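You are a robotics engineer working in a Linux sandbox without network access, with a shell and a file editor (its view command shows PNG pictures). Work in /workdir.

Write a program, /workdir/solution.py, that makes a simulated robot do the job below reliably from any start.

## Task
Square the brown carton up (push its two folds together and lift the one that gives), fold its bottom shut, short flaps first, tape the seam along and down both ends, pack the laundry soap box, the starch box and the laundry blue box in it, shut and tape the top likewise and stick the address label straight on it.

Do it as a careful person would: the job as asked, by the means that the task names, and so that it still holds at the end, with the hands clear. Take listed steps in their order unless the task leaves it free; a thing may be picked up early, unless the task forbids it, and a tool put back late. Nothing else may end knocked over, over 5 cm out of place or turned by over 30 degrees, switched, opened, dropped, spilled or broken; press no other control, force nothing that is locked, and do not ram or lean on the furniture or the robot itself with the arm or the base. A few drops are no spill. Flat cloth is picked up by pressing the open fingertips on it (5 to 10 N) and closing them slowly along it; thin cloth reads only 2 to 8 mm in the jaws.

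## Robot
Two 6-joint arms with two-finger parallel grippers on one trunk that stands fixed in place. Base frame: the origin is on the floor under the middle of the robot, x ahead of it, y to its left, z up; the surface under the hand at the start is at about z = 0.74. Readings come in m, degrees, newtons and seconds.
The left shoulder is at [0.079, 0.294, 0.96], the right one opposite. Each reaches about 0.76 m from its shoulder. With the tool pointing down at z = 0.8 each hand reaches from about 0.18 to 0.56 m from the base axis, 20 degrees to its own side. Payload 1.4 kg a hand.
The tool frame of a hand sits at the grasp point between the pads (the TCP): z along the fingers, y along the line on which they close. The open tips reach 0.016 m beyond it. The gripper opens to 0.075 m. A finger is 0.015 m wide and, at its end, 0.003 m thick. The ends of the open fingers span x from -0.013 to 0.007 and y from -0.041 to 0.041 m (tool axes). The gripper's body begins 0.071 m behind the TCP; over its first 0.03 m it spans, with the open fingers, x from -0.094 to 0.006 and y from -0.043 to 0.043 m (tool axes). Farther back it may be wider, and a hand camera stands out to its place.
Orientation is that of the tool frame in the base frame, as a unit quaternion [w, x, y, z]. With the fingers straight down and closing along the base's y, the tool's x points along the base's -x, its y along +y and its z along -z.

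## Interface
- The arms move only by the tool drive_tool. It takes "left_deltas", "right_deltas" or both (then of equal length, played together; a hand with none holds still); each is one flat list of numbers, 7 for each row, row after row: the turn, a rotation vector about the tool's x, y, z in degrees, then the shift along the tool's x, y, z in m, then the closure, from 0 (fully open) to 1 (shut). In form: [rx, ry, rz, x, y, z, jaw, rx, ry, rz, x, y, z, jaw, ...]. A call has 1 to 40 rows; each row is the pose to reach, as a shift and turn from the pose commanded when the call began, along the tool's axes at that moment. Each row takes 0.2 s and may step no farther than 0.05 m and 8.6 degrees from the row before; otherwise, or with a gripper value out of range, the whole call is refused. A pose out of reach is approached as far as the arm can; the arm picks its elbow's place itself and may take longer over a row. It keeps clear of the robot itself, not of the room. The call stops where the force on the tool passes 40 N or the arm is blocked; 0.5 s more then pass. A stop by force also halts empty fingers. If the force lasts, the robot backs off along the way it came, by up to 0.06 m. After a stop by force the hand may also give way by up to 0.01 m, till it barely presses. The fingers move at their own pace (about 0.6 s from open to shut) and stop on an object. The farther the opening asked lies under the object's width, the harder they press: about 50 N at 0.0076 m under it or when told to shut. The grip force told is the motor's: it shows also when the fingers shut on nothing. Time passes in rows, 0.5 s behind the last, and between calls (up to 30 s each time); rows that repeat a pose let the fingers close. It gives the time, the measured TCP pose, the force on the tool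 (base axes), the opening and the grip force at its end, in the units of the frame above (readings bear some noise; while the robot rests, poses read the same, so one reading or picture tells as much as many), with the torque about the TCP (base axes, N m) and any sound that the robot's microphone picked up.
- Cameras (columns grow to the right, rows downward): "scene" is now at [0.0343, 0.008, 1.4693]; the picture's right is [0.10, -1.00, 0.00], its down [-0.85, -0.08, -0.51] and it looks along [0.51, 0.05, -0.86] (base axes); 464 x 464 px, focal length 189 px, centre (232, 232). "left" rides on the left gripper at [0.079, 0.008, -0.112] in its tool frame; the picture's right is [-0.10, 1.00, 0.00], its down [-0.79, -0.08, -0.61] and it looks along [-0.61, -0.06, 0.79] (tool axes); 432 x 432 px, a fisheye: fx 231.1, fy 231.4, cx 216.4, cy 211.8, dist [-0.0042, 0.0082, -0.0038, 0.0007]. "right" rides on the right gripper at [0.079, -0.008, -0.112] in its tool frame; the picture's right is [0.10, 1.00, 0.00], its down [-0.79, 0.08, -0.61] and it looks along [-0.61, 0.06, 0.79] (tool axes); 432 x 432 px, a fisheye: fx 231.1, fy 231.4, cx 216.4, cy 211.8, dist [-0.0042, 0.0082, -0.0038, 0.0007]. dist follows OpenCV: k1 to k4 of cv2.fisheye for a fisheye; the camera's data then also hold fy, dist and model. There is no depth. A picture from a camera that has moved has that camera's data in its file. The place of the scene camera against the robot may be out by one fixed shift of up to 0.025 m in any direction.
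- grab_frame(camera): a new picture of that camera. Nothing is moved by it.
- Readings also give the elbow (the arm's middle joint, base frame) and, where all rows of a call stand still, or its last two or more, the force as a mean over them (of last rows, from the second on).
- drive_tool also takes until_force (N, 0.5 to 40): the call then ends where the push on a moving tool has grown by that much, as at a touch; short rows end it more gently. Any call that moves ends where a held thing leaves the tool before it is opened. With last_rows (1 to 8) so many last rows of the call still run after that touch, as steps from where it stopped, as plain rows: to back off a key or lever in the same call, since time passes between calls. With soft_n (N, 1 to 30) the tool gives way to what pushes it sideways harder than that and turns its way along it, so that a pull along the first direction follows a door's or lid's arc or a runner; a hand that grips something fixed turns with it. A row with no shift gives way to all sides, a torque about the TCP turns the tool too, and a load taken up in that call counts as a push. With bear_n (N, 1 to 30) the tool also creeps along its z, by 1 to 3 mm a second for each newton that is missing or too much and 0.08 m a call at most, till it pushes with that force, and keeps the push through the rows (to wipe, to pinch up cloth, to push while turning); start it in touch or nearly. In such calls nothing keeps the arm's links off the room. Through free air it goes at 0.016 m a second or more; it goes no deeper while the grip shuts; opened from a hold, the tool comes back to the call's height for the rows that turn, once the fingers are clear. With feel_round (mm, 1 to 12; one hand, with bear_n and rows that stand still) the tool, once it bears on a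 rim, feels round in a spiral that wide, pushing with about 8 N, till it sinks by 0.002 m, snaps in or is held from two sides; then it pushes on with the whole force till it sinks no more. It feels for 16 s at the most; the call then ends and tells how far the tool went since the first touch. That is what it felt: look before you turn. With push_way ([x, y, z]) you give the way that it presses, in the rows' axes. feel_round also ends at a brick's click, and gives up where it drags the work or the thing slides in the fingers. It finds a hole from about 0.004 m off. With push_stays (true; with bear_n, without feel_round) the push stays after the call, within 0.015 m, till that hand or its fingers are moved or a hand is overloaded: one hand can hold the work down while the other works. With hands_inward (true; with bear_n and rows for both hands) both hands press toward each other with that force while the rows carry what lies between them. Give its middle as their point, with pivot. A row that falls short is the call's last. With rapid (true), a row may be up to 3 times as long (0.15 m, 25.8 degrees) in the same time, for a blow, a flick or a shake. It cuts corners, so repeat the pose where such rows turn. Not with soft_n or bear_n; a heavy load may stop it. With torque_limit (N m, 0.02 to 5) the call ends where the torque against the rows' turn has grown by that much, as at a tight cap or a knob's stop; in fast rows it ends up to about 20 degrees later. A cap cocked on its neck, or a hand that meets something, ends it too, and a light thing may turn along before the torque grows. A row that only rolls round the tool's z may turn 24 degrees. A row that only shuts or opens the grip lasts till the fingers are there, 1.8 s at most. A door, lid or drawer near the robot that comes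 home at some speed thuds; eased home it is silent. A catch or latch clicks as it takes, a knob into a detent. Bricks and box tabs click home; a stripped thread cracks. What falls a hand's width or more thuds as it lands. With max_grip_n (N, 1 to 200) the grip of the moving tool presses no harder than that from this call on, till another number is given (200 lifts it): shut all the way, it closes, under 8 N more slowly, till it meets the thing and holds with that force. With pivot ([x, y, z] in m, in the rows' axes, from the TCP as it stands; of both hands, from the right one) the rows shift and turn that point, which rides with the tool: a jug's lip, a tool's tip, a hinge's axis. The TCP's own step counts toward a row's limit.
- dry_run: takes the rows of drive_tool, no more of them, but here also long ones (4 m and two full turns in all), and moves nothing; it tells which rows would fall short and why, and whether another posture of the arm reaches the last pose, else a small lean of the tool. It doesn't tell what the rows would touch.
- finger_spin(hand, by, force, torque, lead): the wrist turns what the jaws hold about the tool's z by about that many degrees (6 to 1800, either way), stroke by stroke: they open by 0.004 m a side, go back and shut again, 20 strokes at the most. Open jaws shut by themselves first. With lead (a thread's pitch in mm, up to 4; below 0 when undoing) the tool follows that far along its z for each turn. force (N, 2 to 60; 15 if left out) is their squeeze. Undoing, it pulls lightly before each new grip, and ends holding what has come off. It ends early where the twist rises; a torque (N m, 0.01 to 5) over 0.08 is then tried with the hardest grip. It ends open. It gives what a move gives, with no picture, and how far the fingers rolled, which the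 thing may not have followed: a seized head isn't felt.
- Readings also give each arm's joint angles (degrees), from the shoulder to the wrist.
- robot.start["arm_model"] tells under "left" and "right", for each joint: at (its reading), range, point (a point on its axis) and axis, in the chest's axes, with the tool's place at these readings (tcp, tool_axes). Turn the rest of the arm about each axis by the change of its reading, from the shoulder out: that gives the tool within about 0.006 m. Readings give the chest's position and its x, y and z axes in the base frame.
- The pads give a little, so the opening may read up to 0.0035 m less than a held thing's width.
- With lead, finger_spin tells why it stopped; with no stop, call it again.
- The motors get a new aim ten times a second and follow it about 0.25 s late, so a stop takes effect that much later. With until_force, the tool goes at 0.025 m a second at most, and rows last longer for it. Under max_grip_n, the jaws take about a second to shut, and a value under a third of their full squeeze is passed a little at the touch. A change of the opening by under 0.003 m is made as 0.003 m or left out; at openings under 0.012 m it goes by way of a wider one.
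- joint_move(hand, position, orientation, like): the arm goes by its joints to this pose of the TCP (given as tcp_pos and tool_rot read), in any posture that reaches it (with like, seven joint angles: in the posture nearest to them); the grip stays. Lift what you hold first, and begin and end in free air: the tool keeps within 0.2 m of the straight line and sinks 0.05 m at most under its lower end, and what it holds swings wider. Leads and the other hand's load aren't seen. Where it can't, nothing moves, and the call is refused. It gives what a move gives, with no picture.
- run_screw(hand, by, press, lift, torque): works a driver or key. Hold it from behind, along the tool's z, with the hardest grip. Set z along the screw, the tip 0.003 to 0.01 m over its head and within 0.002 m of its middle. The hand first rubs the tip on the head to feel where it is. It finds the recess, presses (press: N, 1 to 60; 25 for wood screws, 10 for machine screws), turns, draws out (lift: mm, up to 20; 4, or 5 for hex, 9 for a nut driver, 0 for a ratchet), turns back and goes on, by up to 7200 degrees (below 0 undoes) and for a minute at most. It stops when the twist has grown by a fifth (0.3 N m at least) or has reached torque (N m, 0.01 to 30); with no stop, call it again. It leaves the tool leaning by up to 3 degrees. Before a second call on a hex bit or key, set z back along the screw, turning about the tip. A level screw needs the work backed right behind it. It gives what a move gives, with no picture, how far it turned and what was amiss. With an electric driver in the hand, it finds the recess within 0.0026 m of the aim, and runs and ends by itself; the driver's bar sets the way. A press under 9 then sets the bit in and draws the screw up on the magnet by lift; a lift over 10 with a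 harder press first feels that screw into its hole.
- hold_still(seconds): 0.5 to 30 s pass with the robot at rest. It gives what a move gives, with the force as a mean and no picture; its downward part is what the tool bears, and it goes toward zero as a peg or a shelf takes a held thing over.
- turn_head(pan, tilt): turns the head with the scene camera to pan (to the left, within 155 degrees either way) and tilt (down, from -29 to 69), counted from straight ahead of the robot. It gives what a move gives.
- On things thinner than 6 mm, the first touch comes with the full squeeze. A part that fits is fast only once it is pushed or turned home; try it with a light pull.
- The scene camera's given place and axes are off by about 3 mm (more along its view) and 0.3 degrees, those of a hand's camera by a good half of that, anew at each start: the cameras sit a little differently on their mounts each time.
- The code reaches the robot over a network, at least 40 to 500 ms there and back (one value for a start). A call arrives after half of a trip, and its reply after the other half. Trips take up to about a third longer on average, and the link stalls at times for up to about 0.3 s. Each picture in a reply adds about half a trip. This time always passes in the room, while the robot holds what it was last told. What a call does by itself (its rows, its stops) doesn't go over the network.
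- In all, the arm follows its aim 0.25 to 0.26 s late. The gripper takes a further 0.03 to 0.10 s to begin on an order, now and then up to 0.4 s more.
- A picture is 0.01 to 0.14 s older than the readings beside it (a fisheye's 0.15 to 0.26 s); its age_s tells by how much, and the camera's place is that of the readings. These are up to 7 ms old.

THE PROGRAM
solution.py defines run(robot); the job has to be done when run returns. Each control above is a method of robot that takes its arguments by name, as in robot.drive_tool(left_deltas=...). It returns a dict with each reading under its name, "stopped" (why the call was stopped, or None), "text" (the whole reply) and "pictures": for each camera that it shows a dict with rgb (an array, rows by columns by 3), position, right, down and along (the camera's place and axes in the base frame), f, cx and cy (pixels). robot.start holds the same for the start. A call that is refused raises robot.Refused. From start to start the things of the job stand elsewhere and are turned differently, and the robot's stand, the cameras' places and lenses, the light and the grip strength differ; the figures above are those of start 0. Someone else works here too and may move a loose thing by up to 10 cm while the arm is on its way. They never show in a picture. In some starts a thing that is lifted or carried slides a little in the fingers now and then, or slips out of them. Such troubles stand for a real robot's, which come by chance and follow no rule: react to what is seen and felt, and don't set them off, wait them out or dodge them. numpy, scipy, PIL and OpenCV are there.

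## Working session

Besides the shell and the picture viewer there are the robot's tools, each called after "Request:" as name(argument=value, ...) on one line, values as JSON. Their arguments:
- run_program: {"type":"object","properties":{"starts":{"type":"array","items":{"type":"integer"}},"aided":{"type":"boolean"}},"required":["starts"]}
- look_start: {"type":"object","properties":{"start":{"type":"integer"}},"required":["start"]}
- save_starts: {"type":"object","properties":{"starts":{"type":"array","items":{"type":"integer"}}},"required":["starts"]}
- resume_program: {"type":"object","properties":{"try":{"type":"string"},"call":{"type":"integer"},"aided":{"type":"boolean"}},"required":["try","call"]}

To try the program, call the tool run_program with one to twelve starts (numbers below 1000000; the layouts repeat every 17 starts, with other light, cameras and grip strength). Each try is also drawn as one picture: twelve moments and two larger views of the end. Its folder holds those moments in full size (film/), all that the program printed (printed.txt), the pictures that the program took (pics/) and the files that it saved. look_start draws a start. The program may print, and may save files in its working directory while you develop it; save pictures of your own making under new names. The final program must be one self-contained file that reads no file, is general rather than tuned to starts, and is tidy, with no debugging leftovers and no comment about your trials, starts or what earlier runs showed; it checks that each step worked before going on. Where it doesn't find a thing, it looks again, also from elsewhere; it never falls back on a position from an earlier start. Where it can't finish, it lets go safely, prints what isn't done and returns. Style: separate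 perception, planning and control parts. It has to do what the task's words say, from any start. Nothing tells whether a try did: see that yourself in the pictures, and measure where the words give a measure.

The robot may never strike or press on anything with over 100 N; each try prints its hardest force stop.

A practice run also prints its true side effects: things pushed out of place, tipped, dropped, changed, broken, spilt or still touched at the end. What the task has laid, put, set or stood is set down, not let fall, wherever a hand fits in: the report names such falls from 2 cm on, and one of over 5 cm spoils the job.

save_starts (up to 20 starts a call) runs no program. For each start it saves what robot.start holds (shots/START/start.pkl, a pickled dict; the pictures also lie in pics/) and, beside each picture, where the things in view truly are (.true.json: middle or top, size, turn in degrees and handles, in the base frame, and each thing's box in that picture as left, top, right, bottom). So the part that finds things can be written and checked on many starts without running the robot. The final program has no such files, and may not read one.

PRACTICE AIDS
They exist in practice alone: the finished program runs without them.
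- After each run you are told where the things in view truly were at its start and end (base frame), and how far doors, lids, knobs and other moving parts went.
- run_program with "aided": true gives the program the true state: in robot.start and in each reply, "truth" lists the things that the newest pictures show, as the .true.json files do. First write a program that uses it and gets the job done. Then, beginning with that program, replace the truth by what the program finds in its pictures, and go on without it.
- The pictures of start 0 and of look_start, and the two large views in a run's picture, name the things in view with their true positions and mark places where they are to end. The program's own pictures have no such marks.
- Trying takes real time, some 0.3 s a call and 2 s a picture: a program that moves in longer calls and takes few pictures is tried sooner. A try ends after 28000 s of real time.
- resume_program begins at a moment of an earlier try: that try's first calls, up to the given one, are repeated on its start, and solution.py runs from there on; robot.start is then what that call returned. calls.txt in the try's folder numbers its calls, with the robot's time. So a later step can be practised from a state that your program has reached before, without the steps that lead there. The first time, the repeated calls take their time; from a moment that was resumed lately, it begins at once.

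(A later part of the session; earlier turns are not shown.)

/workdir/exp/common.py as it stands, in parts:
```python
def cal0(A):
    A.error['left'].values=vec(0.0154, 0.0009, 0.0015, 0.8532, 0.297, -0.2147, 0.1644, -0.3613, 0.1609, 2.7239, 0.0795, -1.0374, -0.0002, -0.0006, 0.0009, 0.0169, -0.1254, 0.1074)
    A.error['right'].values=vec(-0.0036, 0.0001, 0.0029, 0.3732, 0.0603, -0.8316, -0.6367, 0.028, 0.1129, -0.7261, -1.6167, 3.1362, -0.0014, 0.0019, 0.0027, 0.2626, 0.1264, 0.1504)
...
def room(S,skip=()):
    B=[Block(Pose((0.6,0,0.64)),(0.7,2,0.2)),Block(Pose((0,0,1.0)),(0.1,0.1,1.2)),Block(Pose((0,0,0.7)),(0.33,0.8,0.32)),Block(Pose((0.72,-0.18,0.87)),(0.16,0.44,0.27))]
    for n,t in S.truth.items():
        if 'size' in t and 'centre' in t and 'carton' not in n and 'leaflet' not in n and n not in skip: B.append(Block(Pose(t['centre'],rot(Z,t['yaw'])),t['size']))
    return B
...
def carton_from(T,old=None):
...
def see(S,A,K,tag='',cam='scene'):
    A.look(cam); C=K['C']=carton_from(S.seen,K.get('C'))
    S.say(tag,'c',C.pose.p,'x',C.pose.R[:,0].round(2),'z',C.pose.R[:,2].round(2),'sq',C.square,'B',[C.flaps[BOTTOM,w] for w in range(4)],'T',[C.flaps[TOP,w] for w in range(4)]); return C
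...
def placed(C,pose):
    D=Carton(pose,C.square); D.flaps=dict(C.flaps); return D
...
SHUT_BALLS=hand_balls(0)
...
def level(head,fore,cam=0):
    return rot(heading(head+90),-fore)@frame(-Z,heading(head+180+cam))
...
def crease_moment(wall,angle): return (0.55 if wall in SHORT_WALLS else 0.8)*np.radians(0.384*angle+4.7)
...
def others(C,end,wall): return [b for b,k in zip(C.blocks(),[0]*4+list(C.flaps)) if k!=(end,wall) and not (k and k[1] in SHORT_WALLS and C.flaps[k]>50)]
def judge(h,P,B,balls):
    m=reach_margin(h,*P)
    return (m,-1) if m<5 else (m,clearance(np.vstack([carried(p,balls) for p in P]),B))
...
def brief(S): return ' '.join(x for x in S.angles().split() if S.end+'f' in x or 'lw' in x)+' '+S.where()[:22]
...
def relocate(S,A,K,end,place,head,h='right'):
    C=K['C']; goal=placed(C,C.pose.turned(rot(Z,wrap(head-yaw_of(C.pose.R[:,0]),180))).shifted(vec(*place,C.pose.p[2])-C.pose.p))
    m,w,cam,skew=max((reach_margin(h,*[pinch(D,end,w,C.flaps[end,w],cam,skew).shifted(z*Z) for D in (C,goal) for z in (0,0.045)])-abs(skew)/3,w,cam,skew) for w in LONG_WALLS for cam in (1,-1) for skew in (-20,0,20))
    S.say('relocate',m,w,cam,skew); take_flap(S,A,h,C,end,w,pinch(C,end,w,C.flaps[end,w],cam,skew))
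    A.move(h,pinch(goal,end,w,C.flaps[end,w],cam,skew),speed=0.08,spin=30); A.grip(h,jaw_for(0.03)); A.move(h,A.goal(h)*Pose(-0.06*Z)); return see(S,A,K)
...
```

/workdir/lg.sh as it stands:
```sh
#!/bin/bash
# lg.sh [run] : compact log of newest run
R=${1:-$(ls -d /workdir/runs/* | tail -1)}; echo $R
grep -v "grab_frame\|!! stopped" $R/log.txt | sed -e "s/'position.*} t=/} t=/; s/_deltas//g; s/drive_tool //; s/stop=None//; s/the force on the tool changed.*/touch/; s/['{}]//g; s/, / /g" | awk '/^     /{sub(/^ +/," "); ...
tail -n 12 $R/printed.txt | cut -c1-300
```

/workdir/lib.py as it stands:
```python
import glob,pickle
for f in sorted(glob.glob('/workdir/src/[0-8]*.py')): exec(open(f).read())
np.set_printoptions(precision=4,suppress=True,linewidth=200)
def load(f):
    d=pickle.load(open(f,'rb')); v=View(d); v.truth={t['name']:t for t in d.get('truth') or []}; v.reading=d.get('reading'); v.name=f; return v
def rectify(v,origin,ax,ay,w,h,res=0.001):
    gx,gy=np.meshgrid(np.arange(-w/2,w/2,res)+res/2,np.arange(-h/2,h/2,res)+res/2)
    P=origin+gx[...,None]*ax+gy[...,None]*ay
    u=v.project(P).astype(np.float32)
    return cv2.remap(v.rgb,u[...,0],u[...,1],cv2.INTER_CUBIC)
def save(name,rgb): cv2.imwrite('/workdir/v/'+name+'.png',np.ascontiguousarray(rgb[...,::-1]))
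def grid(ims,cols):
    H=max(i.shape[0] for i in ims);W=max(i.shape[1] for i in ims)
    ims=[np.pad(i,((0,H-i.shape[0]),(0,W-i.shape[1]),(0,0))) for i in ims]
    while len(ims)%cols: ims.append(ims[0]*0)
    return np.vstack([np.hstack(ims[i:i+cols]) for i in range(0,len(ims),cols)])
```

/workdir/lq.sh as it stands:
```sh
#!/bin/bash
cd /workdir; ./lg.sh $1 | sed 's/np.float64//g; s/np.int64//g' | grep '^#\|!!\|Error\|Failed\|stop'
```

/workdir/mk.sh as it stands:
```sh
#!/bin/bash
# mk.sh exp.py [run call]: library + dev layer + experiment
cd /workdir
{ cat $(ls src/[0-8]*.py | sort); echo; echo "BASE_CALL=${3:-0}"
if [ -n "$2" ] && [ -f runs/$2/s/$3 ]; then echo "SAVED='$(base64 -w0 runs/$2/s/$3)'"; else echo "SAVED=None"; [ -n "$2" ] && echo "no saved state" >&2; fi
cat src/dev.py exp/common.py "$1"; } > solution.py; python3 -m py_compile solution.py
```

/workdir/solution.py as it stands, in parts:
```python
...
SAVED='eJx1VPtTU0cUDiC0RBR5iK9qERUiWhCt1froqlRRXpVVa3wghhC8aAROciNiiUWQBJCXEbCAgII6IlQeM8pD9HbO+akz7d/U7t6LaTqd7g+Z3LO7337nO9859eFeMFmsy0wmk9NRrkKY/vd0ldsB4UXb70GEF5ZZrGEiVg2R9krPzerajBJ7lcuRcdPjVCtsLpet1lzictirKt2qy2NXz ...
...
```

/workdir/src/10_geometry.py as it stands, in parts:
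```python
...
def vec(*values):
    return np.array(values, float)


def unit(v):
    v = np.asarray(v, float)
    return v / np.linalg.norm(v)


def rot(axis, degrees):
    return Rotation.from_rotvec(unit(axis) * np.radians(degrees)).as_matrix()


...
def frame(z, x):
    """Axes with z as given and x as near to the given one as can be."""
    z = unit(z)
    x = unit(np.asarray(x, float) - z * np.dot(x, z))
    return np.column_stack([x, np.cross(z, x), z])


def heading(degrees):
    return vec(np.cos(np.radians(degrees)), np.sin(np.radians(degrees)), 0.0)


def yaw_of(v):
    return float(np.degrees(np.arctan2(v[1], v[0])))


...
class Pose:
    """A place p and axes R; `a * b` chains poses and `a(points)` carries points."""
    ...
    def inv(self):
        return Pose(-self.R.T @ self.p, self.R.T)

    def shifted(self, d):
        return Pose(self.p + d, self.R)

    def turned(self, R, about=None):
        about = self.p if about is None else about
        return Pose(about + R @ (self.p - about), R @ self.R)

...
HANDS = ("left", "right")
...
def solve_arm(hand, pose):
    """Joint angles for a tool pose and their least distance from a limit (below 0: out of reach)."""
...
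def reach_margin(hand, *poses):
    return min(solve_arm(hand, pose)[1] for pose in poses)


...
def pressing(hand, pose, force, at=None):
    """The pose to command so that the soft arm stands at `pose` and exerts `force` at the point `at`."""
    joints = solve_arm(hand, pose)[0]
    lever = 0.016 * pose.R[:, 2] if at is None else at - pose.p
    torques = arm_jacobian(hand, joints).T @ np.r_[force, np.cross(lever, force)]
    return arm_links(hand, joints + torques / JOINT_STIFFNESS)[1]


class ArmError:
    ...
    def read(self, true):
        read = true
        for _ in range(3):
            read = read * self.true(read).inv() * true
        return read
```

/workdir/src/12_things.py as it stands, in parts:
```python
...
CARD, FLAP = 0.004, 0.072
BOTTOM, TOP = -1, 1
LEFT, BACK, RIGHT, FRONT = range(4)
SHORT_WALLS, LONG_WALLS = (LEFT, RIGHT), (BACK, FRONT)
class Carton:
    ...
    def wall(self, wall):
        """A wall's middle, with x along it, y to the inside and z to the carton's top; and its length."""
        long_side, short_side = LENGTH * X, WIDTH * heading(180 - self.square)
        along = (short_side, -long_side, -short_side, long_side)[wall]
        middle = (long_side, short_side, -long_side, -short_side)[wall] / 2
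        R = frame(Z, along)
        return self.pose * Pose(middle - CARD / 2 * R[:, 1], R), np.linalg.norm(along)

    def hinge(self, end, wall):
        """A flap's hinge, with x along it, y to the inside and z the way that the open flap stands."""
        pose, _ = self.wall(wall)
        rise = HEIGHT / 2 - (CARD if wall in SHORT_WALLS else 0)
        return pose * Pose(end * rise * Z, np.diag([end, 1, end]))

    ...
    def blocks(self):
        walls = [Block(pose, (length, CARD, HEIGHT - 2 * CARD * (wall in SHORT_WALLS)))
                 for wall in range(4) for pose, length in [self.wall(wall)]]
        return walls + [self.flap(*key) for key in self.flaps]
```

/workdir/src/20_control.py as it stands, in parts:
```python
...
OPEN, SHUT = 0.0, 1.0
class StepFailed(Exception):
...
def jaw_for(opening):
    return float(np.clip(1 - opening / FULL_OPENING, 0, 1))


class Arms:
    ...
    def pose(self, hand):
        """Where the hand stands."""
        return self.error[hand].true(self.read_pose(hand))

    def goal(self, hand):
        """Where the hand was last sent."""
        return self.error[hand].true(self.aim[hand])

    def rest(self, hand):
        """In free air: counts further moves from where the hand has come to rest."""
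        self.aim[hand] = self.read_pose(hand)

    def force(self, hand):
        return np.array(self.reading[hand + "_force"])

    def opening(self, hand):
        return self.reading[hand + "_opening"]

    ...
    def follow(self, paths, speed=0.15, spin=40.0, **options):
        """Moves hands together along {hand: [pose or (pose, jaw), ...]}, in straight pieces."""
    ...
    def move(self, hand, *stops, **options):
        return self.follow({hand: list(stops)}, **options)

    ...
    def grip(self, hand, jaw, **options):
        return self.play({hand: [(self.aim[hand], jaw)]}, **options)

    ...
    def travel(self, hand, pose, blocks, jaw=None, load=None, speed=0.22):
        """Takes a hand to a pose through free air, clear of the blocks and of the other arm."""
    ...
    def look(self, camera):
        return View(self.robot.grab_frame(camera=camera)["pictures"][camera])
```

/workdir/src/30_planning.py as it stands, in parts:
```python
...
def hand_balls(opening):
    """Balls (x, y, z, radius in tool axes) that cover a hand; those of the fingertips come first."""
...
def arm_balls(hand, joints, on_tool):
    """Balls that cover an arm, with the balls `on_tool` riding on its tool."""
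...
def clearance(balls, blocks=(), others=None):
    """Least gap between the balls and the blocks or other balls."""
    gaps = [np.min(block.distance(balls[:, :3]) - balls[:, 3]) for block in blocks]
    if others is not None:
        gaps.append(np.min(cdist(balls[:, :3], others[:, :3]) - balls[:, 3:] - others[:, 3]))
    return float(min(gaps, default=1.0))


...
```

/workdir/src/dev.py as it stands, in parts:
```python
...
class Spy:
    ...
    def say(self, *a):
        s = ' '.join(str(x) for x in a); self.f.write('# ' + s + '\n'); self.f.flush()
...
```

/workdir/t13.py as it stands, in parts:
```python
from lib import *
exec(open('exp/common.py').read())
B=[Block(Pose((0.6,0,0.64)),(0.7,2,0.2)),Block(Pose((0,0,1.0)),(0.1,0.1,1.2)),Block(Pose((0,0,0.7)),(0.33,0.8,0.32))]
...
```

View /workdir/runs/036_start0/k/083_left.png

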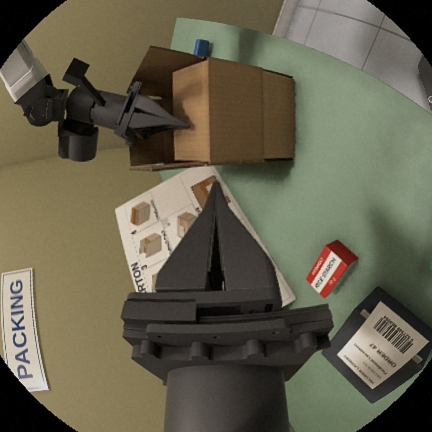

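```bash
cd /workdir; cp exp/common.py exp/common_old.py
python3 - <<'E'
import re
s=open('exp/common.py').read()
# drop failed approaches
def drop(name):
    global s
    s=re.sub(r'\ndef '+name+r'\(.*?(?=\n(?:def |[A-Z_]+ ?=))','',s,flags=re.S,count=1)
for n in 'pinch_turn short_pose stroke_options plan_shorts fold_shorts ramp stroke_pose stroke_path plan_stroke stroke plan_held_stroke held_stroke'.split(): drop(n)
s+='''
TIP=vec(-0.008,0,0.016); BACKLINE=unit([-0.045,0,-0.05])
def stroke_pose(C,end,wall,a,side,along,lap=0.024,flat=40,cam=0):
    H=C.hinge(end,wall); tilt=np.interp(a,[0,50,70,80,100,122],[27,flat-3,flat,flat-2,28,20])
    R=rot(H.R[:,1],side)@level(yaw_of(H.R[:,1]),-tilt,cam); F=H*Pose(R=rot(X,-a))
    if a<=90-(48-tilt): at=F(vec(along,-CARD/2,FLAP)); return Pose(at-R@(TIP+lap*BACKLINE),R),at
    at=F(vec(along,-CARD/2,FLAP-lap)); return Pose(at-R@TIP,R),at
def plan_stroke(C,end,wall,blocks,last,hands=HANDS,flat=40):
    out=[]; B=blocks+others(C,end,wall)
    for h in hands:
      for cam in (0,15,-15,30,-30):
        for side in (-24,-16,-8,0,8,16,24):
          for along in (-0.02,-0.01,0,0.01,0.02):
            m,g=judge(h,[stroke_pose(C,end,wall,a,side,along,flat=flat,cam=cam)[0] for a in (0,50,75,last)],B,SHUT_BALLS[8:])
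            out.append((round(min(g,0.02)+min(m,15)/1500-abs(along)/10-abs(cam)/10000,4),h,int(m),round(g,3),dict(side=side,along=along,flat=flat,cam=cam)))
            if m<0: break
    return sorted(out,key=lambda o:-o[0])
def stroke(S,A,K,end,wall,steps=((0,10,20,30,41,52),(62,72),(80,90),(100,112),(124,)),hands=HANDS,err=0*Z,flat=40):
    S.end='bt'[end==TOP]
    C=K['C']; r=plan_stroke(C,end,wall,room(S),steps[-1][-1],hands,flat)[0]; S.say(r); h=r[1]; H=C.hinge(end,wall)
    def P(a):
        Q,at=stroke_pose(C,end,wall,a,**r[-1]); F=1.0+crease_moment(wall,max(a,12))/max(H.inv()(at)[1],0.017)
        return pressing(h,Q,-F*Z,at).shifted(err)
    A.travel(h,stroke_pose(C,end,wall,0,**r[-1])[0].shifted(0.025*Z+err),room(S)+C.blocks(),SHUT); A.rest(h)
    for angs in steps:
        if A.move(h,*[P(a) for a in angs],speed=0.06,spin=20): raise StepFailed('stop')
        D=carton_from(S.truth,C); S.say(angs[-1],brief(S),'tip',D.hinge(end,wall).inv()(A.pose(h)(TIP)).round(3),A.force(h))
    A.move(h,*[stroke_pose(C,end,wall,a,**r[-1])[0].shifted(dz*Z) for a,dz in ((90,0.005),(60,0.02),(50,0.06))],speed=0.1); A.rest(h); return see(S,A,K)
'''
open('exp/common.py','w').write(s)
E
cat > off.py <<'E'
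from lib import *
import sys,base64,io,zlib
BASE_CALL=0;SAVED=None
exec(open('/workdir/src/dev.py').read()); exec(open('/workdir/exp/common.py').read())
class FS: pass
def state(f):
    v=load(f); S=FS(); S.truth=v.truth; return S,carton_from(v.truth)
E
cat > t15.py <<'E'
from off import *
S,C=state('runs/036_start0/k/072_scene.pkl')
for head in (-55,-75,-90):
  D=placed(C,C.pose.turned(rot(Z,head+55)))
  for flat in (40,34):
    for w in (LEFT,RIGHT): print(head,flat,w,plan_stroke(D,BOTTOM,w,room(S),124,('right',),flat)[0])
E
time python3 t15.py
```

```text
-55 40 0 (0.0194, 'right', 22, 0.012, {'side': -8, 'along': -0.01, 'flat': 40, 'cam': -15})
-55 40 2 (0.0185, 'right', 14, 0.011, {'side': 16, 'along': -0.02, 'flat': 40, 'cam': 0})
-55 34 0 (0.0211, 'right', 22, 0.015, {'side': 0, 'along': -0.02, 'flat': 34, 'cam': -15})
-55 34 2 (0.0236, 'right', 19, 0.016, {'side': 16, 'along': -0.02, 'flat': 34, 'cam': 0})
-75 40 0 (0.0206, 'right', 29, 0.011, {'side': -16, 'along': 0, 'flat': 40, 'cam': 0})
-75 40 2 (0.0206, 'right', 15, 0.011, {'side': 0, 'along': 0, 'flat': 40, 'cam': 0})
-75 34 0 (0.0256, 'right', 20, 0.016, {'side': -8, 'along': 0, 'flat': 34, 'cam': 0})
-75 34 2 (0.0256, 'right', 15, 0.016, {'side': 0, 'along': 0, 'flat': 34, 'cam': 0})
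-90 40 0 (0.0197, 'right', 13, 0.011, {'side': -16, 'along': 0, 'flat': 40, 'cam': 0})
-90 40 2 (0.0205, 'right', 20, 0.012, {'side': 0, 'along': 0, 'flat': 40, 'cam': 15})
-90 34 0 (0.022, 'right', 18, 0.012, {'side': -16, 'along': 0, 'flat': 34, 'cam': 0})
-90 34 2 (0.0253, 'right', 20, 0.017, {'side': 0, 'along': 0, 'flat': 34, 'cam': 15})
real	0m2.161s
user	0m2.181s
sys	0m0.076s
```

```bash
cd /workdir; cat > exp/e30.py <<'E'
def main(S,A,K):
    cal0(A); S.end='b'; C=see(S,A,K)
    stroke(S,A,K,BOTTOM,LEFT,hands=('right',))
    stroke(S,A,K,BOTTOM,RIGHT,hands=('right',))
E
./mk.sh exp/e30.py 034_start0 71
```

```text
(no output)
```

Request:
resume_program(try="034_start0", call=71, aided=true)

```text
start 0: the program ran to its end; ended at 132 s after 17 calls; force stops 0; side effects: none; picture: runs/039_start0/film.png
truly, at the start (base frame, m): brown carton middle [0.445, -0.088, 0.742], turned -88.0 degrees; laundry soap box middle [0.358, 0.17, 0.755], turned -145.0 degrees; brown carton inside top [0.403, -0.09, 0.813], turned -88.0 degrees; starch box middle [0.535, 0.088, 0.758], turned -168.0 degrees; laundry blue box middle [0.346, 0.267, 0.757], turned 44.0 degrees; address label middle [0.499, 0.217, 0.815], turned -71.0 degrees; brown carton left bottom flap middle [0.364, -0.061, 0.748], turned to 0.0 degrees (shut 90.0, open 0.0); label feeder middle [0.523, 0.225, 0.777], turned -71.0 degrees; brown carton front bottom flap middle [0.361, -0.092, 0.742], turned to 0.0 degrees (shut 90.0, open 0.0); brown carton left wall middle [0.444, -0.058, 0.748], turned to 2.0 degrees (shut 90.0, open 0.0); brown carton back bottom flap middle [0.366, -0.231, 0.751], turned to 0.0 degrees (shut 90.0, open 0.0); brown carton back wall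 middle [0.45, -0.228, 0.751], turned to 178.0 degrees (shut 90.0, open 0.0); brown carton left top flap middle [0.524, -0.055, 0.748], turned to 0.0 degrees (shut 90.0, open 0.0); brown carton front top flap middle [0.529, -0.085, 0.742], turned to 0.0 degrees (shut 90.0, open 0.0); brown carton back top flap middle [0.534, -0.225, 0.751], turned to 0.0 degrees (shut 90.0, open 0.0)
truly, at the end (base frame, m): brown carton middle [0.522, -0.152, 0.859], turned 129.0 degrees; laundry soap box middle [0.358, 0.17, 0.755], turned -145.0 degrees; brown carton inside top [0.467, -0.197, 0.901], turned 129.0 degrees; starch box middle [0.535, 0.088, 0.758], turned -168.0 degrees; laundry blue box middle [0.346, 0.267, 0.757], turned 44.0 degrees; address label middle [0.499, 0.217, 0.815], turned -71.0 degrees; brown carton right bottom flap middle [0.42, -0.143, 0.915], turned to 70.7 degrees (shut 90.0, open 0.0); brown carton front bottom flap middle [0.523, -0.151, 0.943], turned to -1.4 degrees (shut 90.0, open 0.0); brown carton back bottom flap middle [0.404, -0.241, 0.943], turned to -7.5 degrees (shut 90.0, open 0.0); brown carton left bottom flap middle [0.509, -0.247, 0.916], turned to 68.8 degrees (shut 90.0, open 0.0); brown carton right wall middle [0.4, -0.116, 0.859], turned to 87.2 degrees (shut 90.0, open 0.0); brown carton back wall middle [0.407, -0.238, 0.859], turned to 92.8 degrees (shut 90.0, open 0.0); brown carton left wall middle [0.529, -0.274, 0.859], turned to 87.2 degrees (shut 90.0, open 0.0); brown carton right top flap middle [0.4, -0.116, 0.779], turned to 0.2 degrees (shut 90.0, open 0.0); brown carton front top flap middle [0.522, -0.152, 0.775], turned to 0.3 degrees (shut 90.0, open 0.0); brown carton back top flap middle [0.408,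 -0.238, 0.775], turned to 0.9 degrees (shut 90.0, open 0.0)
truly, parts that move: brown carton left bottom flap turns from 90 (shut) to 0 (open) degrees: 0 at the start, 0 to 133.8 on the way, 68.8 at the end; brown carton front bottom flap turns from 90 (shut) to 0 (open) degrees: 0 at the start, -1.9 to 0.1 on the way, -1.4 at the end; brown carton left wall turns from 90 (shut) to 0 (open) degrees: 2 at the start, 2 to 87.4 on the way, 87.2 at the end; brown carton back bottom flap turns from 90 (shut) to 0 (open) degrees: 0 at the start, -7.5 to 0 on the way, -7.5 at the end; brown carton back wall turns from 90 (shut) to 0 (open) degrees: 178 at the start, 92.6 to 178 on the way, 92.8 at the end; brown carton left top flap turns from 90 (shut) to 0 (open) degrees: 0 at the start, 0 to 0 on the way, 0 at the end; brown carton front top flap turns from 90 (shut) to 0 (open) degrees: 0 at the start, 0 to 2.9 on the way, 0.3 at the end; brown carton back top flap turns from 90 (shut) to 0 (open) degrees: 0 at the start, -0.9 to 1.3 on the way, 0.9 at the end
```

```bash
cd /workdir; ./lq.sh
```

```text
#  c [ 0.4557 -0.202   0.859 ] x [ 0.58 -0.81  0.  ] z [ 0.  0. -1.] sq 85.2 B [0.0 -7.5 -0.0 0.1] T [0.0 0.0 0.2 0.0]
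# (0.0194 right 22 0.012 side: -8 along: -0.01 flat: 40 cam: -15)
# 52 bbf=-8 fbf=-2 lbf=47 lw=85 rbf=-0 [0.519 -0.164 0.859] tip [-0.021  0.029  0.042] [-2.   0.5  7.7]
# 72 bbf=-8 fbf=-2 lbf=74 lw=87 rbf=-0 [0.522 -0.164 0.859] tip [-0.02   0.047  0.014] [-0.6 -1.1  3.9]
# 90 bbf=-8 fbf=-2 lbf=96 lw=87 rbf=-0 [0.522 -0.163 0.859] tip [-0.019  0.051 -0.008] [-1.8 -2.8  4.2]
# 112 bbf=-8 fbf=-2 lbf=120 lw=87 rbf=-0 [0.522 -0.163 0.859] tip [-0.021  0.052 -0.028] [0.8 0.3 4.7]
# 124 bbf=-8 fbf=-2 lbf=134 lw=87 rbf=-0 [0.522 -0.163 0.859] tip [-0.022  0.053 -0.043] [-1.6 -0.1  2.9]
#  c [ 0.4685 -0.212   0.859 ] x [ 0.58 -0.81  0.  ] z [ 0.  0. -1.] sq 87.2 B [68.8 -7.5 -1.1 -1.4] T [0.0 -0.2 0.2 0.9]
# (0.024 right 9 0.022 side: 16 along: -0.02 flat: 40 cam: 0)
# 52 bbf=-8 fbf=-1 lbf=69 lw=87 rbf=52 [0.53 -0.169 0.861]  tip [-0.016  0.033  0.04 ] [-3.6 -1.5  5.1]
# 72 bbf=-8 fbf=-2 lbf=76 lw=87 rbf=72 [0.53 -0.166 0.859]  tip [-0.015  0.047  0.018] [-1.3  0.5  5.7]
# 90 bbf=-8 fbf=-2 lbf=93 lw=87 rbf=100 [0.528 -0.167 0.859] tip [-0.015  0.05  -0.007] [-0.4  1.7  4.1]
# 112 bbf=-8 fbf=-2 lbf=96 lw=87 rbf=125 [0.528 -0.167 0.859] tip [-0.014  0.052 -0.029] [3.  0.3 4.4]
# 124 bbf=-8 fbf=-2 lbf=100 lw=87 rbf=138 [0.528 -0.167 0.859] tip [-0.012  0.052 -0.043] [ 4.  -0.2  4.1]
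87 right: 9 t=131.1  R p=[0.4359 -0.1482 0.9896] F=[5.5 -0.3 0.1] o=0.0 !! right hand out of reach approached as far as the arm can: row 8 (row 8: joint 4 at its end (1 is at the shoulder); short by 0.009 m and 0.0 degrees)
#  c [ 0.4646 -0.195   0.859 ] x [ 0.64 -0.77  0.  ] z [-0. -0. -1.] sq 87.2 B [68.8 -7.5 70.7 -1.4] T [0.0 0.9 0.2 0.3]
```

```bash
cd /workdir; cat >> exp/common.py <<'E'
def long_pose(C,end,wall,a,fore,lean,along=0,rho=0.055,off=0):
    H=C.hinge(end,wall); F=H*Pose(R=rot(X,-a)); away=H.R[:,0]*np.sign(H.R[0,0])
    R=frame(np.tan(np.radians(lean))*H.R[:,1]+np.tan(np.radians(fore))*away-Z,-away)
    at=F(vec(0,-CARD/2-0.002-off,rho))+along*away
    return Pose(at-R@vec(-0.002,0,0.015),R),at,F.R[:,1]
def close_long(S,A,K,end,steps=((0,8),(16,),(24,),(32,),(45,),(60,75),(90,)),extra=0):
    C=K['C']; W=dict(zip(HANDS,sorted(LONG_WALLS,key=lambda w:-C.wall(w)[0].p[1]))); par={}
    for h in HANDS:
        par[h]=max(((min(reach_margin(h,*[long_pose(C,end,W[h],a,f,l,off=o)[0] for a,o in ((0,0.02),(45,0),(90,0))]),20)-abs(f)/5-abs(l-35)/4,f,l) for f in (-10,0,10,20,30) for l in (30,35,45)))
    S.say(par)
    def P(h,a):
        Q,at,n=long_pose(C,end,W[h],a,*par[h][1:]); return pressing(h,Q,n*(crease_moment(W[h],a)/0.055+extra),at)
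    for h in HANDS: A.travel(h,long_pose(C,end,W[h],0,*par[h][1:],off=0.02)[0],room(S)+C.blocks(),SHUT); A.rest(h)
    for angs in steps:
        stop=A.follow({h:[P(h,a) for a in angs] for h in HANDS},speed=0.05)
        S.say(angs[-1],brief(S),A.force('left'),A.force('right'))
        if stop: raise StepFailed(stop)
    see(S,A,K)
    A.follow({h:[long_pose(C,end,W[h],a,*par[h][1:],off=o)[0] for a,o in ((75,0),(55,0.005),(45,0.04))] for h in HANDS},speed=0.08)
    return see(S,A,K)
E
cat > exp/e31.py <<'E'
def main(S,A,K):
    cal0(A); S.end='b'; C=see(S,A,K)
    relocate(S,A,K,BOTTOM,(0.45,-0.15),-12)
    close_long(S,A,K,BOTTOM)
E
./mk.sh exp/e31.py 039_start0 88; tail -3 runs/039_start0/calls.txt
```

```text
86 128.8 s drive_tool
87 131.1 s drive_tool
88 131.4 s grab_frame
```

Request:
resume_program(try="039_start0", call=88, aided=true)

```text
start 0: the program crashed; ended at 159 s after 17 calls; force stops 1, the hardest at 42 N; side effects: order carton is still touched; order carton back bottom is still touched; order carton front bottom is still touched; picture: runs/040_start0/film.png
truly, at the start (base frame, m): brown carton middle [0.445, -0.088, 0.742], turned -88.0 degrees; laundry soap box middle [0.358, 0.17, 0.755], turned -145.0 degrees; brown carton inside top [0.403, -0.09, 0.813], turned -88.0 degrees; starch box middle [0.535, 0.088, 0.758], turned -168.0 degrees; laundry blue box middle [0.346, 0.267, 0.757], turned 44.0 degrees; address label middle [0.499, 0.217, 0.815], turned -71.0 degrees; brown carton left bottom flap middle [0.364, -0.061, 0.748], turned to 0.0 degrees (shut 90.0, open 0.0); label feeder middle [0.523, 0.225, 0.777], turned -71.0 degrees; brown carton front bottom flap middle [0.361, -0.092, 0.742],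 turned to 0.0 degrees (shut 90.0, open 0.0); brown carton left wall middle [0.444, -0.058, 0.748], turned to 2.0 degrees (shut 90.0, open 0.0); brown carton back bottom flap middle [0.366, -0.231, 0.751], turned to 0.0 degrees (shut 90.0, open 0.0); brown carton back wall middle [0.45, -0.228, 0.751], turned to 178.0 degrees (shut 90.0, open 0.0); brown carton left top flap middle [0.524, -0.055, 0.748], turned to 0.0 degrees (shut 90.0, open 0.0); brown carton front top flap middle [0.529, -0.085, 0.742], turned to 0.0 degrees (shut 90.0, open 0.0); brown carton back top flap middle [0.534, -0.225, 0.751], turned to 0.0 degrees (shut 90.0, open 0.0)
truly, at the end (base frame, m): brown carton middle [0.476, -0.067, 0.859], turned 163.0 degrees; laundry soap box middle [0.358, 0.17, 0.755], turned -145.0 degrees; brown carton inside top [0.455, -0.136, 0.901], turned 163.0 degrees; starch box middle [0.535, 0.088, 0.758], turned -168.0 degrees; laundry blue box middle [0.346, 0.267, 0.757], turned 44.0 degrees; address label middle [0.499, 0.217, 0.815], turned -71.0 degrees; brown carton back bottom flap middle [0.435, -0.199, 0.942], turned to 8.3 degrees (shut 90.0, open 0.0); brown carton front bottom flap middle [0.475, -0.071, 0.942], turned to 6.1 degrees (shut 90.0, open 0.0); brown carton back wall middle [0.433, -0.204, 0.859], turned to 90.2 degrees (shut 90.0, open 0.0); brown carton right bottom flap middle [0.39, -0.116, 0.915], turned to 70.8 degrees (shut 90.0, open 0.0); brown carton left bottom flap middle [0.52, -0.156, 0.916], turned to 69.0 degrees (shut 90.0, open 0.0); brown carton left wall middle [0.552, -0.166, 0.859], turned to 89.8 degrees (shut 90.0, open 0.0); brown carton right wall middle [0.358, -0.106, 0.858], turned to 89.8 degrees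 (shut 90.0, open 0.0); brown carton front top flap middle [0.475, -0.072, 0.775], turned to 7.4 degrees (shut 90.0, open 0.0); brown carton back top flap middle [0.432, -0.209, 0.775], turned to -7.6 degrees (shut 90.0, open 0.0); brown carton left top flap middle [0.552, -0.166, 0.779], turned to 0.0 degrees (shut 90.0, open 0.0)
truly, parts that move: brown carton left bottom flap turns from 90 (shut) to 0 (open) degrees: 0 at the start, 0 to 133.8 on the way, 69 at the end; brown carton front bottom flap turns from 90 (shut) to 0 (open) degrees: 0 at the start, -1.9 to 8 on the way, 6.1 at the end; brown carton left wall turns from 90 (shut) to 0 (open) degrees: 2 at the start, 2 to 89.8 on the way, 89.8 at the end; brown carton back bottom flap turns from 90 (shut) to 0 (open) degrees: 0 at the start, -8.1 to 8.5 on the way, 8.3 at the end; brown carton back wall turns from 90 (shut) to 0 (open) degrees: 178 at the start, 90.2 to 178 on the way, 90.2 at the end; brown carton left top flap turns from 90 (shut) to 0 (open) degrees: 0 at the start, 0 to 0 on the way, 0 at the end; brown carton front top flap turns from 90 (shut) to 0 (open) degrees: 0 at the start, 0 to 7.4 on the way, 7.4 at the end; brown carton back top flap turns from 90 (shut) to 0 (open) degrees: 0 at the start, -7.6 to 1.3 on the way, -7.6 at the end
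Traceback (most recent call last):
  File "solution.py", line 579, in run
    try: main(S, A, S.keep)
         ~~~~^^^^^^^^^^^^^^
  File "solution.py", line 814, in main
    close_long(S,A,K,BOTTOM)
    ~~~~~~~~~~^^^^^^^^^^^^^^
  File "solution.py", line 807, in close_long
    if stop: raise StepFailed(stop)
             ^^^^^^^^^^^^^^^^^^^^^^
<run_path>.StepFailed: stopped in row 5 (right hand): the force on the tool passed its limit at 42 N (the readings are from after the stop); the commanded pose is now the measured one
```

```bash
cd /workdir; ./lq.sh
```

```text
#  c [ 0.4646 -0.195   0.859 ] x [ 0.64 -0.77  0.  ] z [-0. -0. -1.] sq 87.2 B [68.8 -7.5 70.7 -1.4] T [0.0 0.9 0.2 0.3]
# relocate 18.769302358107314 1 -1 -20
# take [22 34 35]
#  c [ 0.452  -0.1519  0.859 ] x [ 0.97 -0.22  0.  ] z [ 0. -0. -1.] sq 86.6 B [68.7 -7.2 70.6 -1.4] T [0.0 0.9 0.2 0.3]
# left: (14.0 30 35) right: (18.4606468990182 0 35)
# 8 bbf=4 fbf=5 lbf=69 lw=89 rbf=71 [0.472 -0.083 0.859] [0.  4.5 1.2] [-2.6 -2.5 -0.1]
# 16 bbf=8 fbf=8 lbf=69 lw=90 rbf=71 [0.472 -0.084 0.859] [-3.2  9.6  1.5] [-4.9 -6.9  1.3]
# 24 bbf=8 fbf=8 lbf=69 lw=90 rbf=71 [0.472 -0.084 0.859] [-1.6 13.2  3.3] [ -3.  -10.7   5.4]
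# 32 bbf=8 fbf=8 lbf=69 lw=90 rbf=71 [0.472 -0.083 0.859] [-0.7 16.2  5.2] [ -1.5 -13.9   7.5]
# 45 bbf=8 fbf=8 lbf=69 lw=90 rbf=71 [0.472 -0.083 0.859] [ 2.1 18.3  8.3] [ -3.6 -17.1  10. ]
105 left: 5 right: 5 t=158.5 stop=stopped in row 5 (right hand): the force on the tool passed its limit at 42 N (the readings are from after the stop); the commanded pose is now the measured one L p=[0.4763 -0.0696 0.9294] F=[1.6 2.4 0.5] o=0.0 R p=[0.4232 -0.
# 75 bbf=8 fbf=6 lbf=69 lw=90 rbf=71 [0.476 -0.067 0.859] [1.6 2.4 0.5] [-1.1 -6.1 12.6]
    if stop: raise StepFailed(stop)
<run_path>.StepFailed: stopped in row 5 (right hand): the force on the tool passed its limit at 42 N (the readings are from after the stop); the commanded pose is now the measured one
```

```bash
cd /workdir; ./lg.sh runs/040_start0 | cut -c1-110 | grep -n grab -B0; grep grab runs/040_start0/calls.txt; cat >> exp/common.py <<'E'
def settle(A,h,P,tol=0.001):
    for _ in range(4):
        off=P.p-A.pose(h).p
        if np.linalg.norm(off)<tol: break
        A.move(h,A.goal(h).shifted(off),speed=0.05)
    return off
def press_pose(C,end,wall,z,inset=0.036,lean=10):
    H=C.hinge(end,wall); R=frame(np.tan(np.radians(lean))*H.R[:,1]-Z,-H.R[:,1])
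    return Pose(H(vec(0,inset,z))-R@vec(-0.003,0,0.016),R)
def push_long(S,A,K,h,end,wall,steps,down=2,rho=0.06):
    C=K['C']
    _,f,l=max(((min(reach_margin(h,*[long_pose(C,end,wall,a,f,l,off=o)[0] for a,o in ((0,0.02),(45,0),(90,0))]),20)-abs(f)/5-abs(l-40)/4,f,l) for f in (-10,0,10,20,30) for l in (30,40,50)))
    S.say('push',h,_,f,l)
    def P(a):
        Q,at,n=long_pose(C,end,wall,a,f,l,rho=np.interp(a,[50,90],[rho,0.054])); return pressing(h,Q,n*(crease_moment(wall,a)/rho)-down*Z*min(1,a/15),at)
    A.travel(h,long_pose(C,end,wall,0,f,l,rho=rho,off=0.02)[0],room(S)+C.blocks(),SHUT); A.rest(h); yield
    for angs in steps:
        stop=A.move(h,*[P(a) for a in angs],speed=0.05)
        S.say(angs[-1],brief(S),A.force('left'),A.force('right'))
        if stop: raise StepFailed(stop)
def shut_long(S,A,K,end):
    C=K['C']; first,second=sorted(LONG_WALLS,key=lambda w:-C.wall(w)[0].p[1]); h='right'
    Q=lambda z: press_pose(C,end,second,z)
    S.say('holder',reach_margin(h,Q(0.09),Q(0)))
    A.travel(h,Q(0.045),room(S)+C.blocks(),OPEN); S.say(settle(A,h,Q(0.045))); A.look(h)
    off=A.goal(h).p-Q(0.045).p
    A.move(h,pressing(h,Q(0.02),-2*Z).shifted(off),pressing(h,Q(-0.008),-12*Z).shifted(off),speed=0.03); S.say('held',brief(S),A.pose(h).p-Q(-0.008).p,A.force(h))
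    for _ in push_long(S,A,K,'left',end,first,((0,10,20),(32,45),(60,75),(91,))): pass
    see(S,A,K)
    A.move(h,Q(0.02),Q(0.1),speed=0.08); A.rest(h); see(S,A,K)
    for _ in push_long(S,A,K,'right',end,second,((0,10,20),(32,45),(60,75),(91,))): pass
    see(S,A,K)
E
cat > exp/e32.py <<'E'
def main(S,A,K):
    cal0(A); S.end='b'; C=see(S,A,K)
    shut_long(S,A,K,BOTTOM)
E
```

```text
4 3.9 s grab_frame
6 5.7 s grab_frame
9 8.8 s grab_frame
11 10.5 s grab_frame
18 21.1 s grab_frame
19 21.5 s grab_frame
20 21.9 s grab_frame
23 24.9 s grab_frame
24 25.3 s grab_frame
33 37.2 s grab_frame
34 37.5 s grab_frame
37 41.0 s grab_frame
38 41.3 s grab_frame
41 45.2 s grab_frame
42 45.5 s grab_frame
49 62.5 s grab_frame
50 62.8 s grab_frame
55 73.3 s grab_frame
57 76.9 s grab_frame
59 80.7 s grab_frame
60 81.0 s grab_frame
63 86.2 s grab_frame
65 88.2 s grab_frame
67 89.7 s grab_frame
71 95.0 s grab_frame
72 95.3 s grab_frame
80 113.2 s grab_frame
88 131.4 s grab_frame
89 131.8 s grab_frame
97 144.4 s grab_frame
```

```bash
cd /workdir; ./mk.sh exp/e32.py 040_start0 97
```

```text
(no output)
```

Request:
resume_program(try="040_start0", call=97, aided=true)

```text
start 0: the program ran to its end; ended at 179 s after 20 calls; force stops 0; side effects: order carton is still touched; order carton back is still touched; order carton back bottom is still touched; picture: runs/041_start0/film.png
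truly, at the start (base frame, m): brown carton middle [0.445, -0.088, 0.742], turned -88.0 degrees; laundry soap box middle [0.358, 0.17, 0.755], turned -145.0 degrees; brown carton inside top [0.403, -0.09, 0.813], turned -88.0 degrees; starch box middle [0.535, 0.088, 0.758], turned -168.0 degrees; laundry blue box middle [0.346, 0.267, 0.757], turned 44.0 degrees; address label middle [0.499, 0.217, 0.815], turned -71.0 degrees; brown carton left bottom flap middle [0.364, -0.061, 0.748], turned to 0.0 degrees (shut 90.0, open 0.0); label feeder middle [0.523, 0.225, 0.777], turned -71.0 degrees; brown carton front bottom flap middle [0.361, -0.092, 0.742], turned to 0.0 degrees (shut 90.0, open 0.0); brown carton left wall middle [0.444, -0.058, 0.748], turned to 2.0 degrees (shut 90.0, open 0.0); brown carton back bottom flap middle [0.366, -0.231, 0.751], turned to 0.0 degrees (shut 90.0, open 0.0); brown carton back wall middle [0.45, -0.228, 0.751], turned to 178.0 degrees (shut 90.0, open 0.0); brown carton left top flap middle [0.524, -0.055, 0.748], turned to 0.0 degrees (shut 90.0, open 0.0); brown carton front top flap middle [0.529, -0.085, 0.742], turned to 0.0 degrees (shut 90.0, open 0.0); brown carton back top flap middle [0.534, -0.225, 0.751], turned to 0.0 degrees (shut 90.0, open 0.0)
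truly, at the end (base frame, m): brown carton middle [0.469, -0.096, 0.855], turned 172.0 degrees; laundry soap box middle [0.358, 0.17, 0.755], turned -145.0 degrees; brown carton inside top [0.458, -0.166, 0.899], turned 172.0 degrees; starch box middle [0.535, 0.088, 0.758], turned -168.0 degrees; laundry blue box middle [0.346, 0.267, 0.757], turned 44.0 degrees; address label middle [0.499, 0.217, 0.815], turned -71.0 degrees; brown carton back bottom flap middle [0.44, -0.239, 0.942], turned to -7.2 degrees (shut 90.0, open 0.0); brown carton back wall middle [0.441, -0.237, 0.859], turned to 93.1 degrees (shut 90.0, open 0.0); brown carton front bottom flap middle [0.469, -0.093, 0.939], turned to -0.4 degrees (shut 90.0, open 0.0); brown carton right bottom flap middle [0.387, -0.157, 0.913], turned to 70.5 degrees (shut 90.0, open 0.0); brown carton front top flap middle [0.467, -0.11, 0.773], turned to 19.4 degrees (shut 90.0, open 0.0); brown carton right wall middle [0.354, -0.152, 0.857], turned to 86.9 degrees (shut 90.0, open 0.0); brown carton left bottom flap middle [0.523, -0.173, 0.914], turned to 68.7 degrees (shut 90.0, open 0.0); brown carton back top flap middle [0.44, -0.241, 0.775], turned to -3.9 degrees (shut 90.0, open 0.0); brown carton right top flap middle [0.354, -0.154, 0.777], turned to 0.2 degrees (shut 90.0, open 0.0); brown carton left wall middle [0.555, -0.181, 0.857], turned to 86.9 degrees (shut 90.0, open 0.0)
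truly, parts that move: brown carton left bottom flap turns from 90 (shut) to 0 (open) degrees: 0 at the start, 0 to 104 on the way, 68.7 at the end; brown carton front bottom flap turns from 90 (shut) to 0 (open) degrees: 0 at the start, -10.4 to 3.8 on the way, -0.4 at the end; brown carton left wall turns from 90 (shut) to 0 (open) degrees: 2 at the start, 2 to 88 on the way, 86.9 at the end; brown carton back bottom flap turns from 90 (shut) to 0 (open) degrees: 0 at the start, -8.1 to 0 on the way, -7.2 at the end; brown carton back wall turns from 90 (shut) to 0 (open) degrees: 178 at the start, 92 to 178 on the way, 93.1 at the end; brown carton left top flap turns from 90 (shut) to 0 (open) degrees: 0 at the start, 0 to 0 on the way, 0 at the end; brown carton front top flap turns from 90 (shut) to 0 (open) degrees: 0 at the start, -11.8 to 19.4 on the way, 19.4 at the end; brown carton back top flap turns from 90 (shut) to 0 (open) degrees: 0 at the start, -3.9 to 5.1 on the way, -3.9 at the end
```

```bash
cd /workdir; ./lq.sh
```

```text
#  c [ 0.452  -0.1519  0.859 ] x [ 0.97 -0.22  0.  ] z [ 0. -0. -1.] sq 86.6 B [68.7 -7.2 70.6 -1.4] T [0.0 0.9 0.2 0.3]
# holder 1.1609206288430158
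# [-0.0004 -0.0003  0.    ]
# held bbf=-7 fbf=-1 lbf=102 lw=87 rbf=103 [0.472 -0.082 0.859] [-0.0034 -0.0011 -0.0071] [-0.6 -0.7  4.7]
# push left 14.0 30 40
# 20 bbf=-7 fbf=4 lbf=103 lw=87 rbf=104 [0.469 -0.092 0.869] [-2.7  4.3  0. ] [-2.5 -2.1  2.6]
# 45 bbf=-7 fbf=-1 lbf=104 lw=87 rbf=106 [0.466 -0.11 0.873]  [0.1 5.2 0.1] [-3.5 -2.8  2. ]
# 75 bbf=-7 fbf=-6 lbf=102 lw=87 rbf=102 [0.458 -0.126 0.859] [-1.3  6.8 10.4] [-2.7 -3.4  1.3]
# 91 bbf=-7 fbf=-10 lbf=101 lw=87 rbf=101 [0.456 -0.135 0.858] [-2.7  8.2 20.2] [-1.9 -5.   0.3]
#  c [ 0.4365 -0.2038  0.8585] x [ 0.97 -0.23  0.  ] z [-0.   -0.01 -1.  ] sq 87.2 B [101.0 -7.3 101.4 -10.4] T [0.0 3.9 0.2 -11.8]
110 right: 8 t=167.3  R p=[0.4441 -0.1922 1.0117] F=[-1.5 -0.6 -1.8] o=0.0745 !! right hand out of reach approached as far as the arm can: row 8 (row 8: joint 4 at its end (1 is at the shoulder); short by 0.01 m and 0.0 degrees)
#  c [ 0.4435 -0.1994  0.859 ] x [ 0.98 -0.21  0.  ] z [-0. -0. -1.] sq 87.0 B [68.8 -7.4 70.7 -0.9] T [0.0 3.9 0.2 0.2]
# push right 18.0 10 40
# 20 bbf=-3 fbf=-1 lbf=69 lw=87 rbf=71 [0.465 -0.118 0.859] [0.  1.6 0.6] [ 2.8 -2.8  1.1]
# 45 bbf=-4 fbf=3 lbf=69 lw=88 rbf=70 [0.466 -0.11 0.857]  [1.5 4.8 2.3] [ 0.4 -7.   3.2]
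# 75 bbf=-7 fbf=-0 lbf=69 lw=87 rbf=70 [0.467 -0.101 0.855] [1.3 6.7 2.2] [-1.1 -9.7  8.8]
# 91 bbf=-7 fbf=-0 lbf=69 lw=87 rbf=70 [0.469 -0.096 0.855] [2.6 9.3 3. ] [ -3.3 -15.5  25.1]
#  c [ 0.4547 -0.1663  0.8569] x [ 0.99 -0.14  0.  ] z [-0.   -0.03 -1.  ] sq 86.9 B [68.7 -7.2 70.5 -0.4] T [0.0 -3.9 0.2 19.4]
```

```bash
cd /workdir; cat >> exp/common.py <<'E'
def end_pinch(C,end,wall,a,skew,cam=-1,rho=0.05,inset=0.022,toward=heading(130)):
    H=C.hinge(end,wall); s=np.sign(H.R[:,0]@toward); F=H*Pose(R=rot(X,-a))
    z=-np.sin(np.radians(skew))*s*X-np.cos(np.radians(skew))*Z
    R=frame(z,cam*(Z-s*X))
    return F*Pose(vec(s*(0.097-inset),0,rho)-0.012*z,R)
E
cat > t16.py <<'E'
from off import *
S,C=state('runs/039_start0/k/088_scene.pkl')
end=BOTTOM
for place in ((0.4646,-0.195),(0.42,-0.1),(0.5,-0.25)):
 for head in (-20,-35,-50,-65,-80):
  D=placed(C,C.pose.turned(rot(Z,head+51))); D.pose.p[:2]=place
  first,second=sorted(LONG_WALLS,key=lambda w:-D.wall(w)[0].p@heading(40))
  Q=press_pose(D,end,second,-0.008,lean=15,inset=0.04); hb=arm_balls('right',solve_arm('right',Q)[0],hand_balls(0.075))
  out=[]
  for skew in (30,45,60,75,90):
    P=[end_pinch(D,end,first,a,skew) for a in (0,35,68)]; P.append(P[0]*Pose(-0.05*Z))
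    sol=[solve_arm('left',p) for p in P]
    out.append((skew,int(min(s[1] for s in sol)),int(1000*min(clearance(arm_balls('left',s[0],hand_balls(0.004)),(),hb) for s in sol)),int(1000*min(clearance(arm_balls('left',s[0],hand_balls(0.004)),room(S)) for s in sol))))
  print(place,head,int(reach_margin('right',Q,Q.shifted(0.085*Z))),out)
E
python3 t16.py
```

```text
(0.4646, -0.195) -20 8 [(30, -152, -3, 45), (45, -78, -4, 38), (60, 13, 11, 24), (75, 23, 20, 23), (90, 21, 25, 29)]
(0.4646, -0.195) -35 13 [(30, -64, -23, 46), (45, 18, -15, 33), (60, 28, 11, 34), (75, 35, 20, 42), (90, 17, 25, 48)]
(0.4646, -0.195) -50 16 [(30, -8, -45, 43), (45, 32, -8, 44), (60, 46, 11, 55), (75, 28, 20, 68), (90, 13, 25, 68)]
(0.4646, -0.195) -65 18 [(30, -35, -38, 53), (45, 27, -8, 64), (60, 38, 11, 79), (75, 25, 20, 96), (90, 14, 25, 89)]
(0.4646, -0.195) -80 18 [(30, -73, -24, 70), (45, -16, -8, 86), (60, 35, 11, 86), (75, 28, 20, 87), (90, 19, 25, 71)]
(0.42, -0.1) -20 13 [(30, -49, -27, 43), (45, 5, -8, 25), (60, 12, 11, 27), (75, 22, 20, 27), (90, 7, 25, 16)]
(0.42, -0.1) -35 17 [(30, 16, -38, 33), (45, 17, -8, 39), (60, 27, 11, 41), (75, 20, 20, 50), (90, 1, 25, 34)]
(0.42, -0.1) -50 19 [(30, 22, -41, 51), (45, 32, -8, 55), (60, 32, 11, 66), (75, 13, 20, 60), (90, -2, 25, 40)]
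(0.42, -0.1) -65 19 [(30, 25, -31, 67), (45, 42, -8, 79), (60, 25, 11, 86), (75, 11, 20, 70), (90, 0, 25, 60)]
(0.42, -0.1) -80 18 [(30, 0, -35, 88), (45, 36, -10, 107), (60, 25, 11, 97), (75, 15, 20, 73), (90, 5, 25, 33)]
(0.5, -0.25) -20 1 [(30, -214, 27, 49), (45, -136, 13, 42), (60, -24, 0, 39), (75, 25, 20, 33), (90, 29, 25, 36)]
(0.5, -0.25) -35 7 [(30, -124, 16, 50), (45, -25, -14, 47), (60, 29, 11, 40), (75, 43, 20, 45), (90, 26, 25, 57)]
(0.5, -0.25) -50 12 [(30, -65, -13, 55), (45, 1, -8, 50), (60, 47, 11, 54), (75, 38, 20, 67), (90, 24, 25, 85)]
(0.5, -0.25) -65 15 [(30, -91, -20, 60), (45, -28, -8, 64), (60, 30, 11, 76), (75, 35, 20, 94), (90, 25, 25, 92)]
(0.5, -0.25) -80 16 [(30, -127, -20, 72), (45, -72, -8, 84), (60, -19, 11, 62), (75, 27, 20, 52), (90, 30, 25, 49)]
```

```bash
cd /workdir; python3 - <<'E'
import re
s=open('exp/common.py').read()
s=re.sub(r'\ndef shut_long\(.*?(?=\n(?:def |[A-Z_]+ ?=))','',s,flags=re.S,count=1)
s+='''
def shut_long(S,A,K,end):
    C=K['C']; first,second=sorted(LONG_WALLS,key=lambda w:-C.wall(w)[0].p@heading(40)); h='right'
    E=lambda a,D=C: end_pinch(D,end,first,a,75,inset=0.03); a0=C.flaps[end,first]
    A.travel('left',E(a0)*Pose(-0.05*Z),room(S)+C.blocks(),jaw_for(0.04)); A.rest('left'); A.look('left')
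    A.move('left',E(a0),speed=0.05); settle(A,'left',E(a0)); A.grip('left',SHUT); C=see(S,A,K)
    Q=lambda z: press_pose(C,end,second,z,lean=15,inset=0.04)
    A.travel(h,Q(0.045),room(S)+C.blocks(),OPEN); settle(A,h,Q(0.045)); A.look(h)
    off=A.goal(h).p-Q(0.045).p
    A.move(h,pressing(h,Q(0.02),-2*Z).shifted(off),pressing(h,Q(0),-8*Z).shifted(off),speed=0.03); S.say('held',brief(S),A.pose(h).p-Q(0).p,A.force(h))
    G=A.goal('left'); H=C.hinge(end,first); F=lambda a: G.turned(rot(H.R[:,0],a0-a),H.p)
    for angs in ((15,30),(45,),(60,),(70,)):
        A.move('left',*[F(a) for a in angs],spin=25); S.say(angs[-1],brief(S),A.force('left'),A.opening('left'))
    see(S,A,K)
    A.move(h,Q(0.02),Q(0.08),speed=0.08); A.rest(h); see(S,A,K)
    for _ in push_long(S,A,K,'right',end,second,((0,10,20),(32,45),(60,75),(88,))): pass
    see(S,A,K)
    A.move(h,A.goal(h).shifted(0.04*Z-0.02*C.hinge(end,second).R[:,1]),A.goal(h).shifted(0.08*Z-0.07*C.hinge(end,second).R[:,1]),speed=0.08); see(S,A,K)
    A.move('left',F(55),F(40),spin=25); A.grip('left',jaw_for(0.02)); A.move('left',A.goal('left')*Pose(-0.05*Z),speed=0.08); see(S,A,K)
'''
open('exp/common.py','w').write(s)
E
./mk.sh exp/e32.py 039_start0 88
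```

```text
(no output)
```

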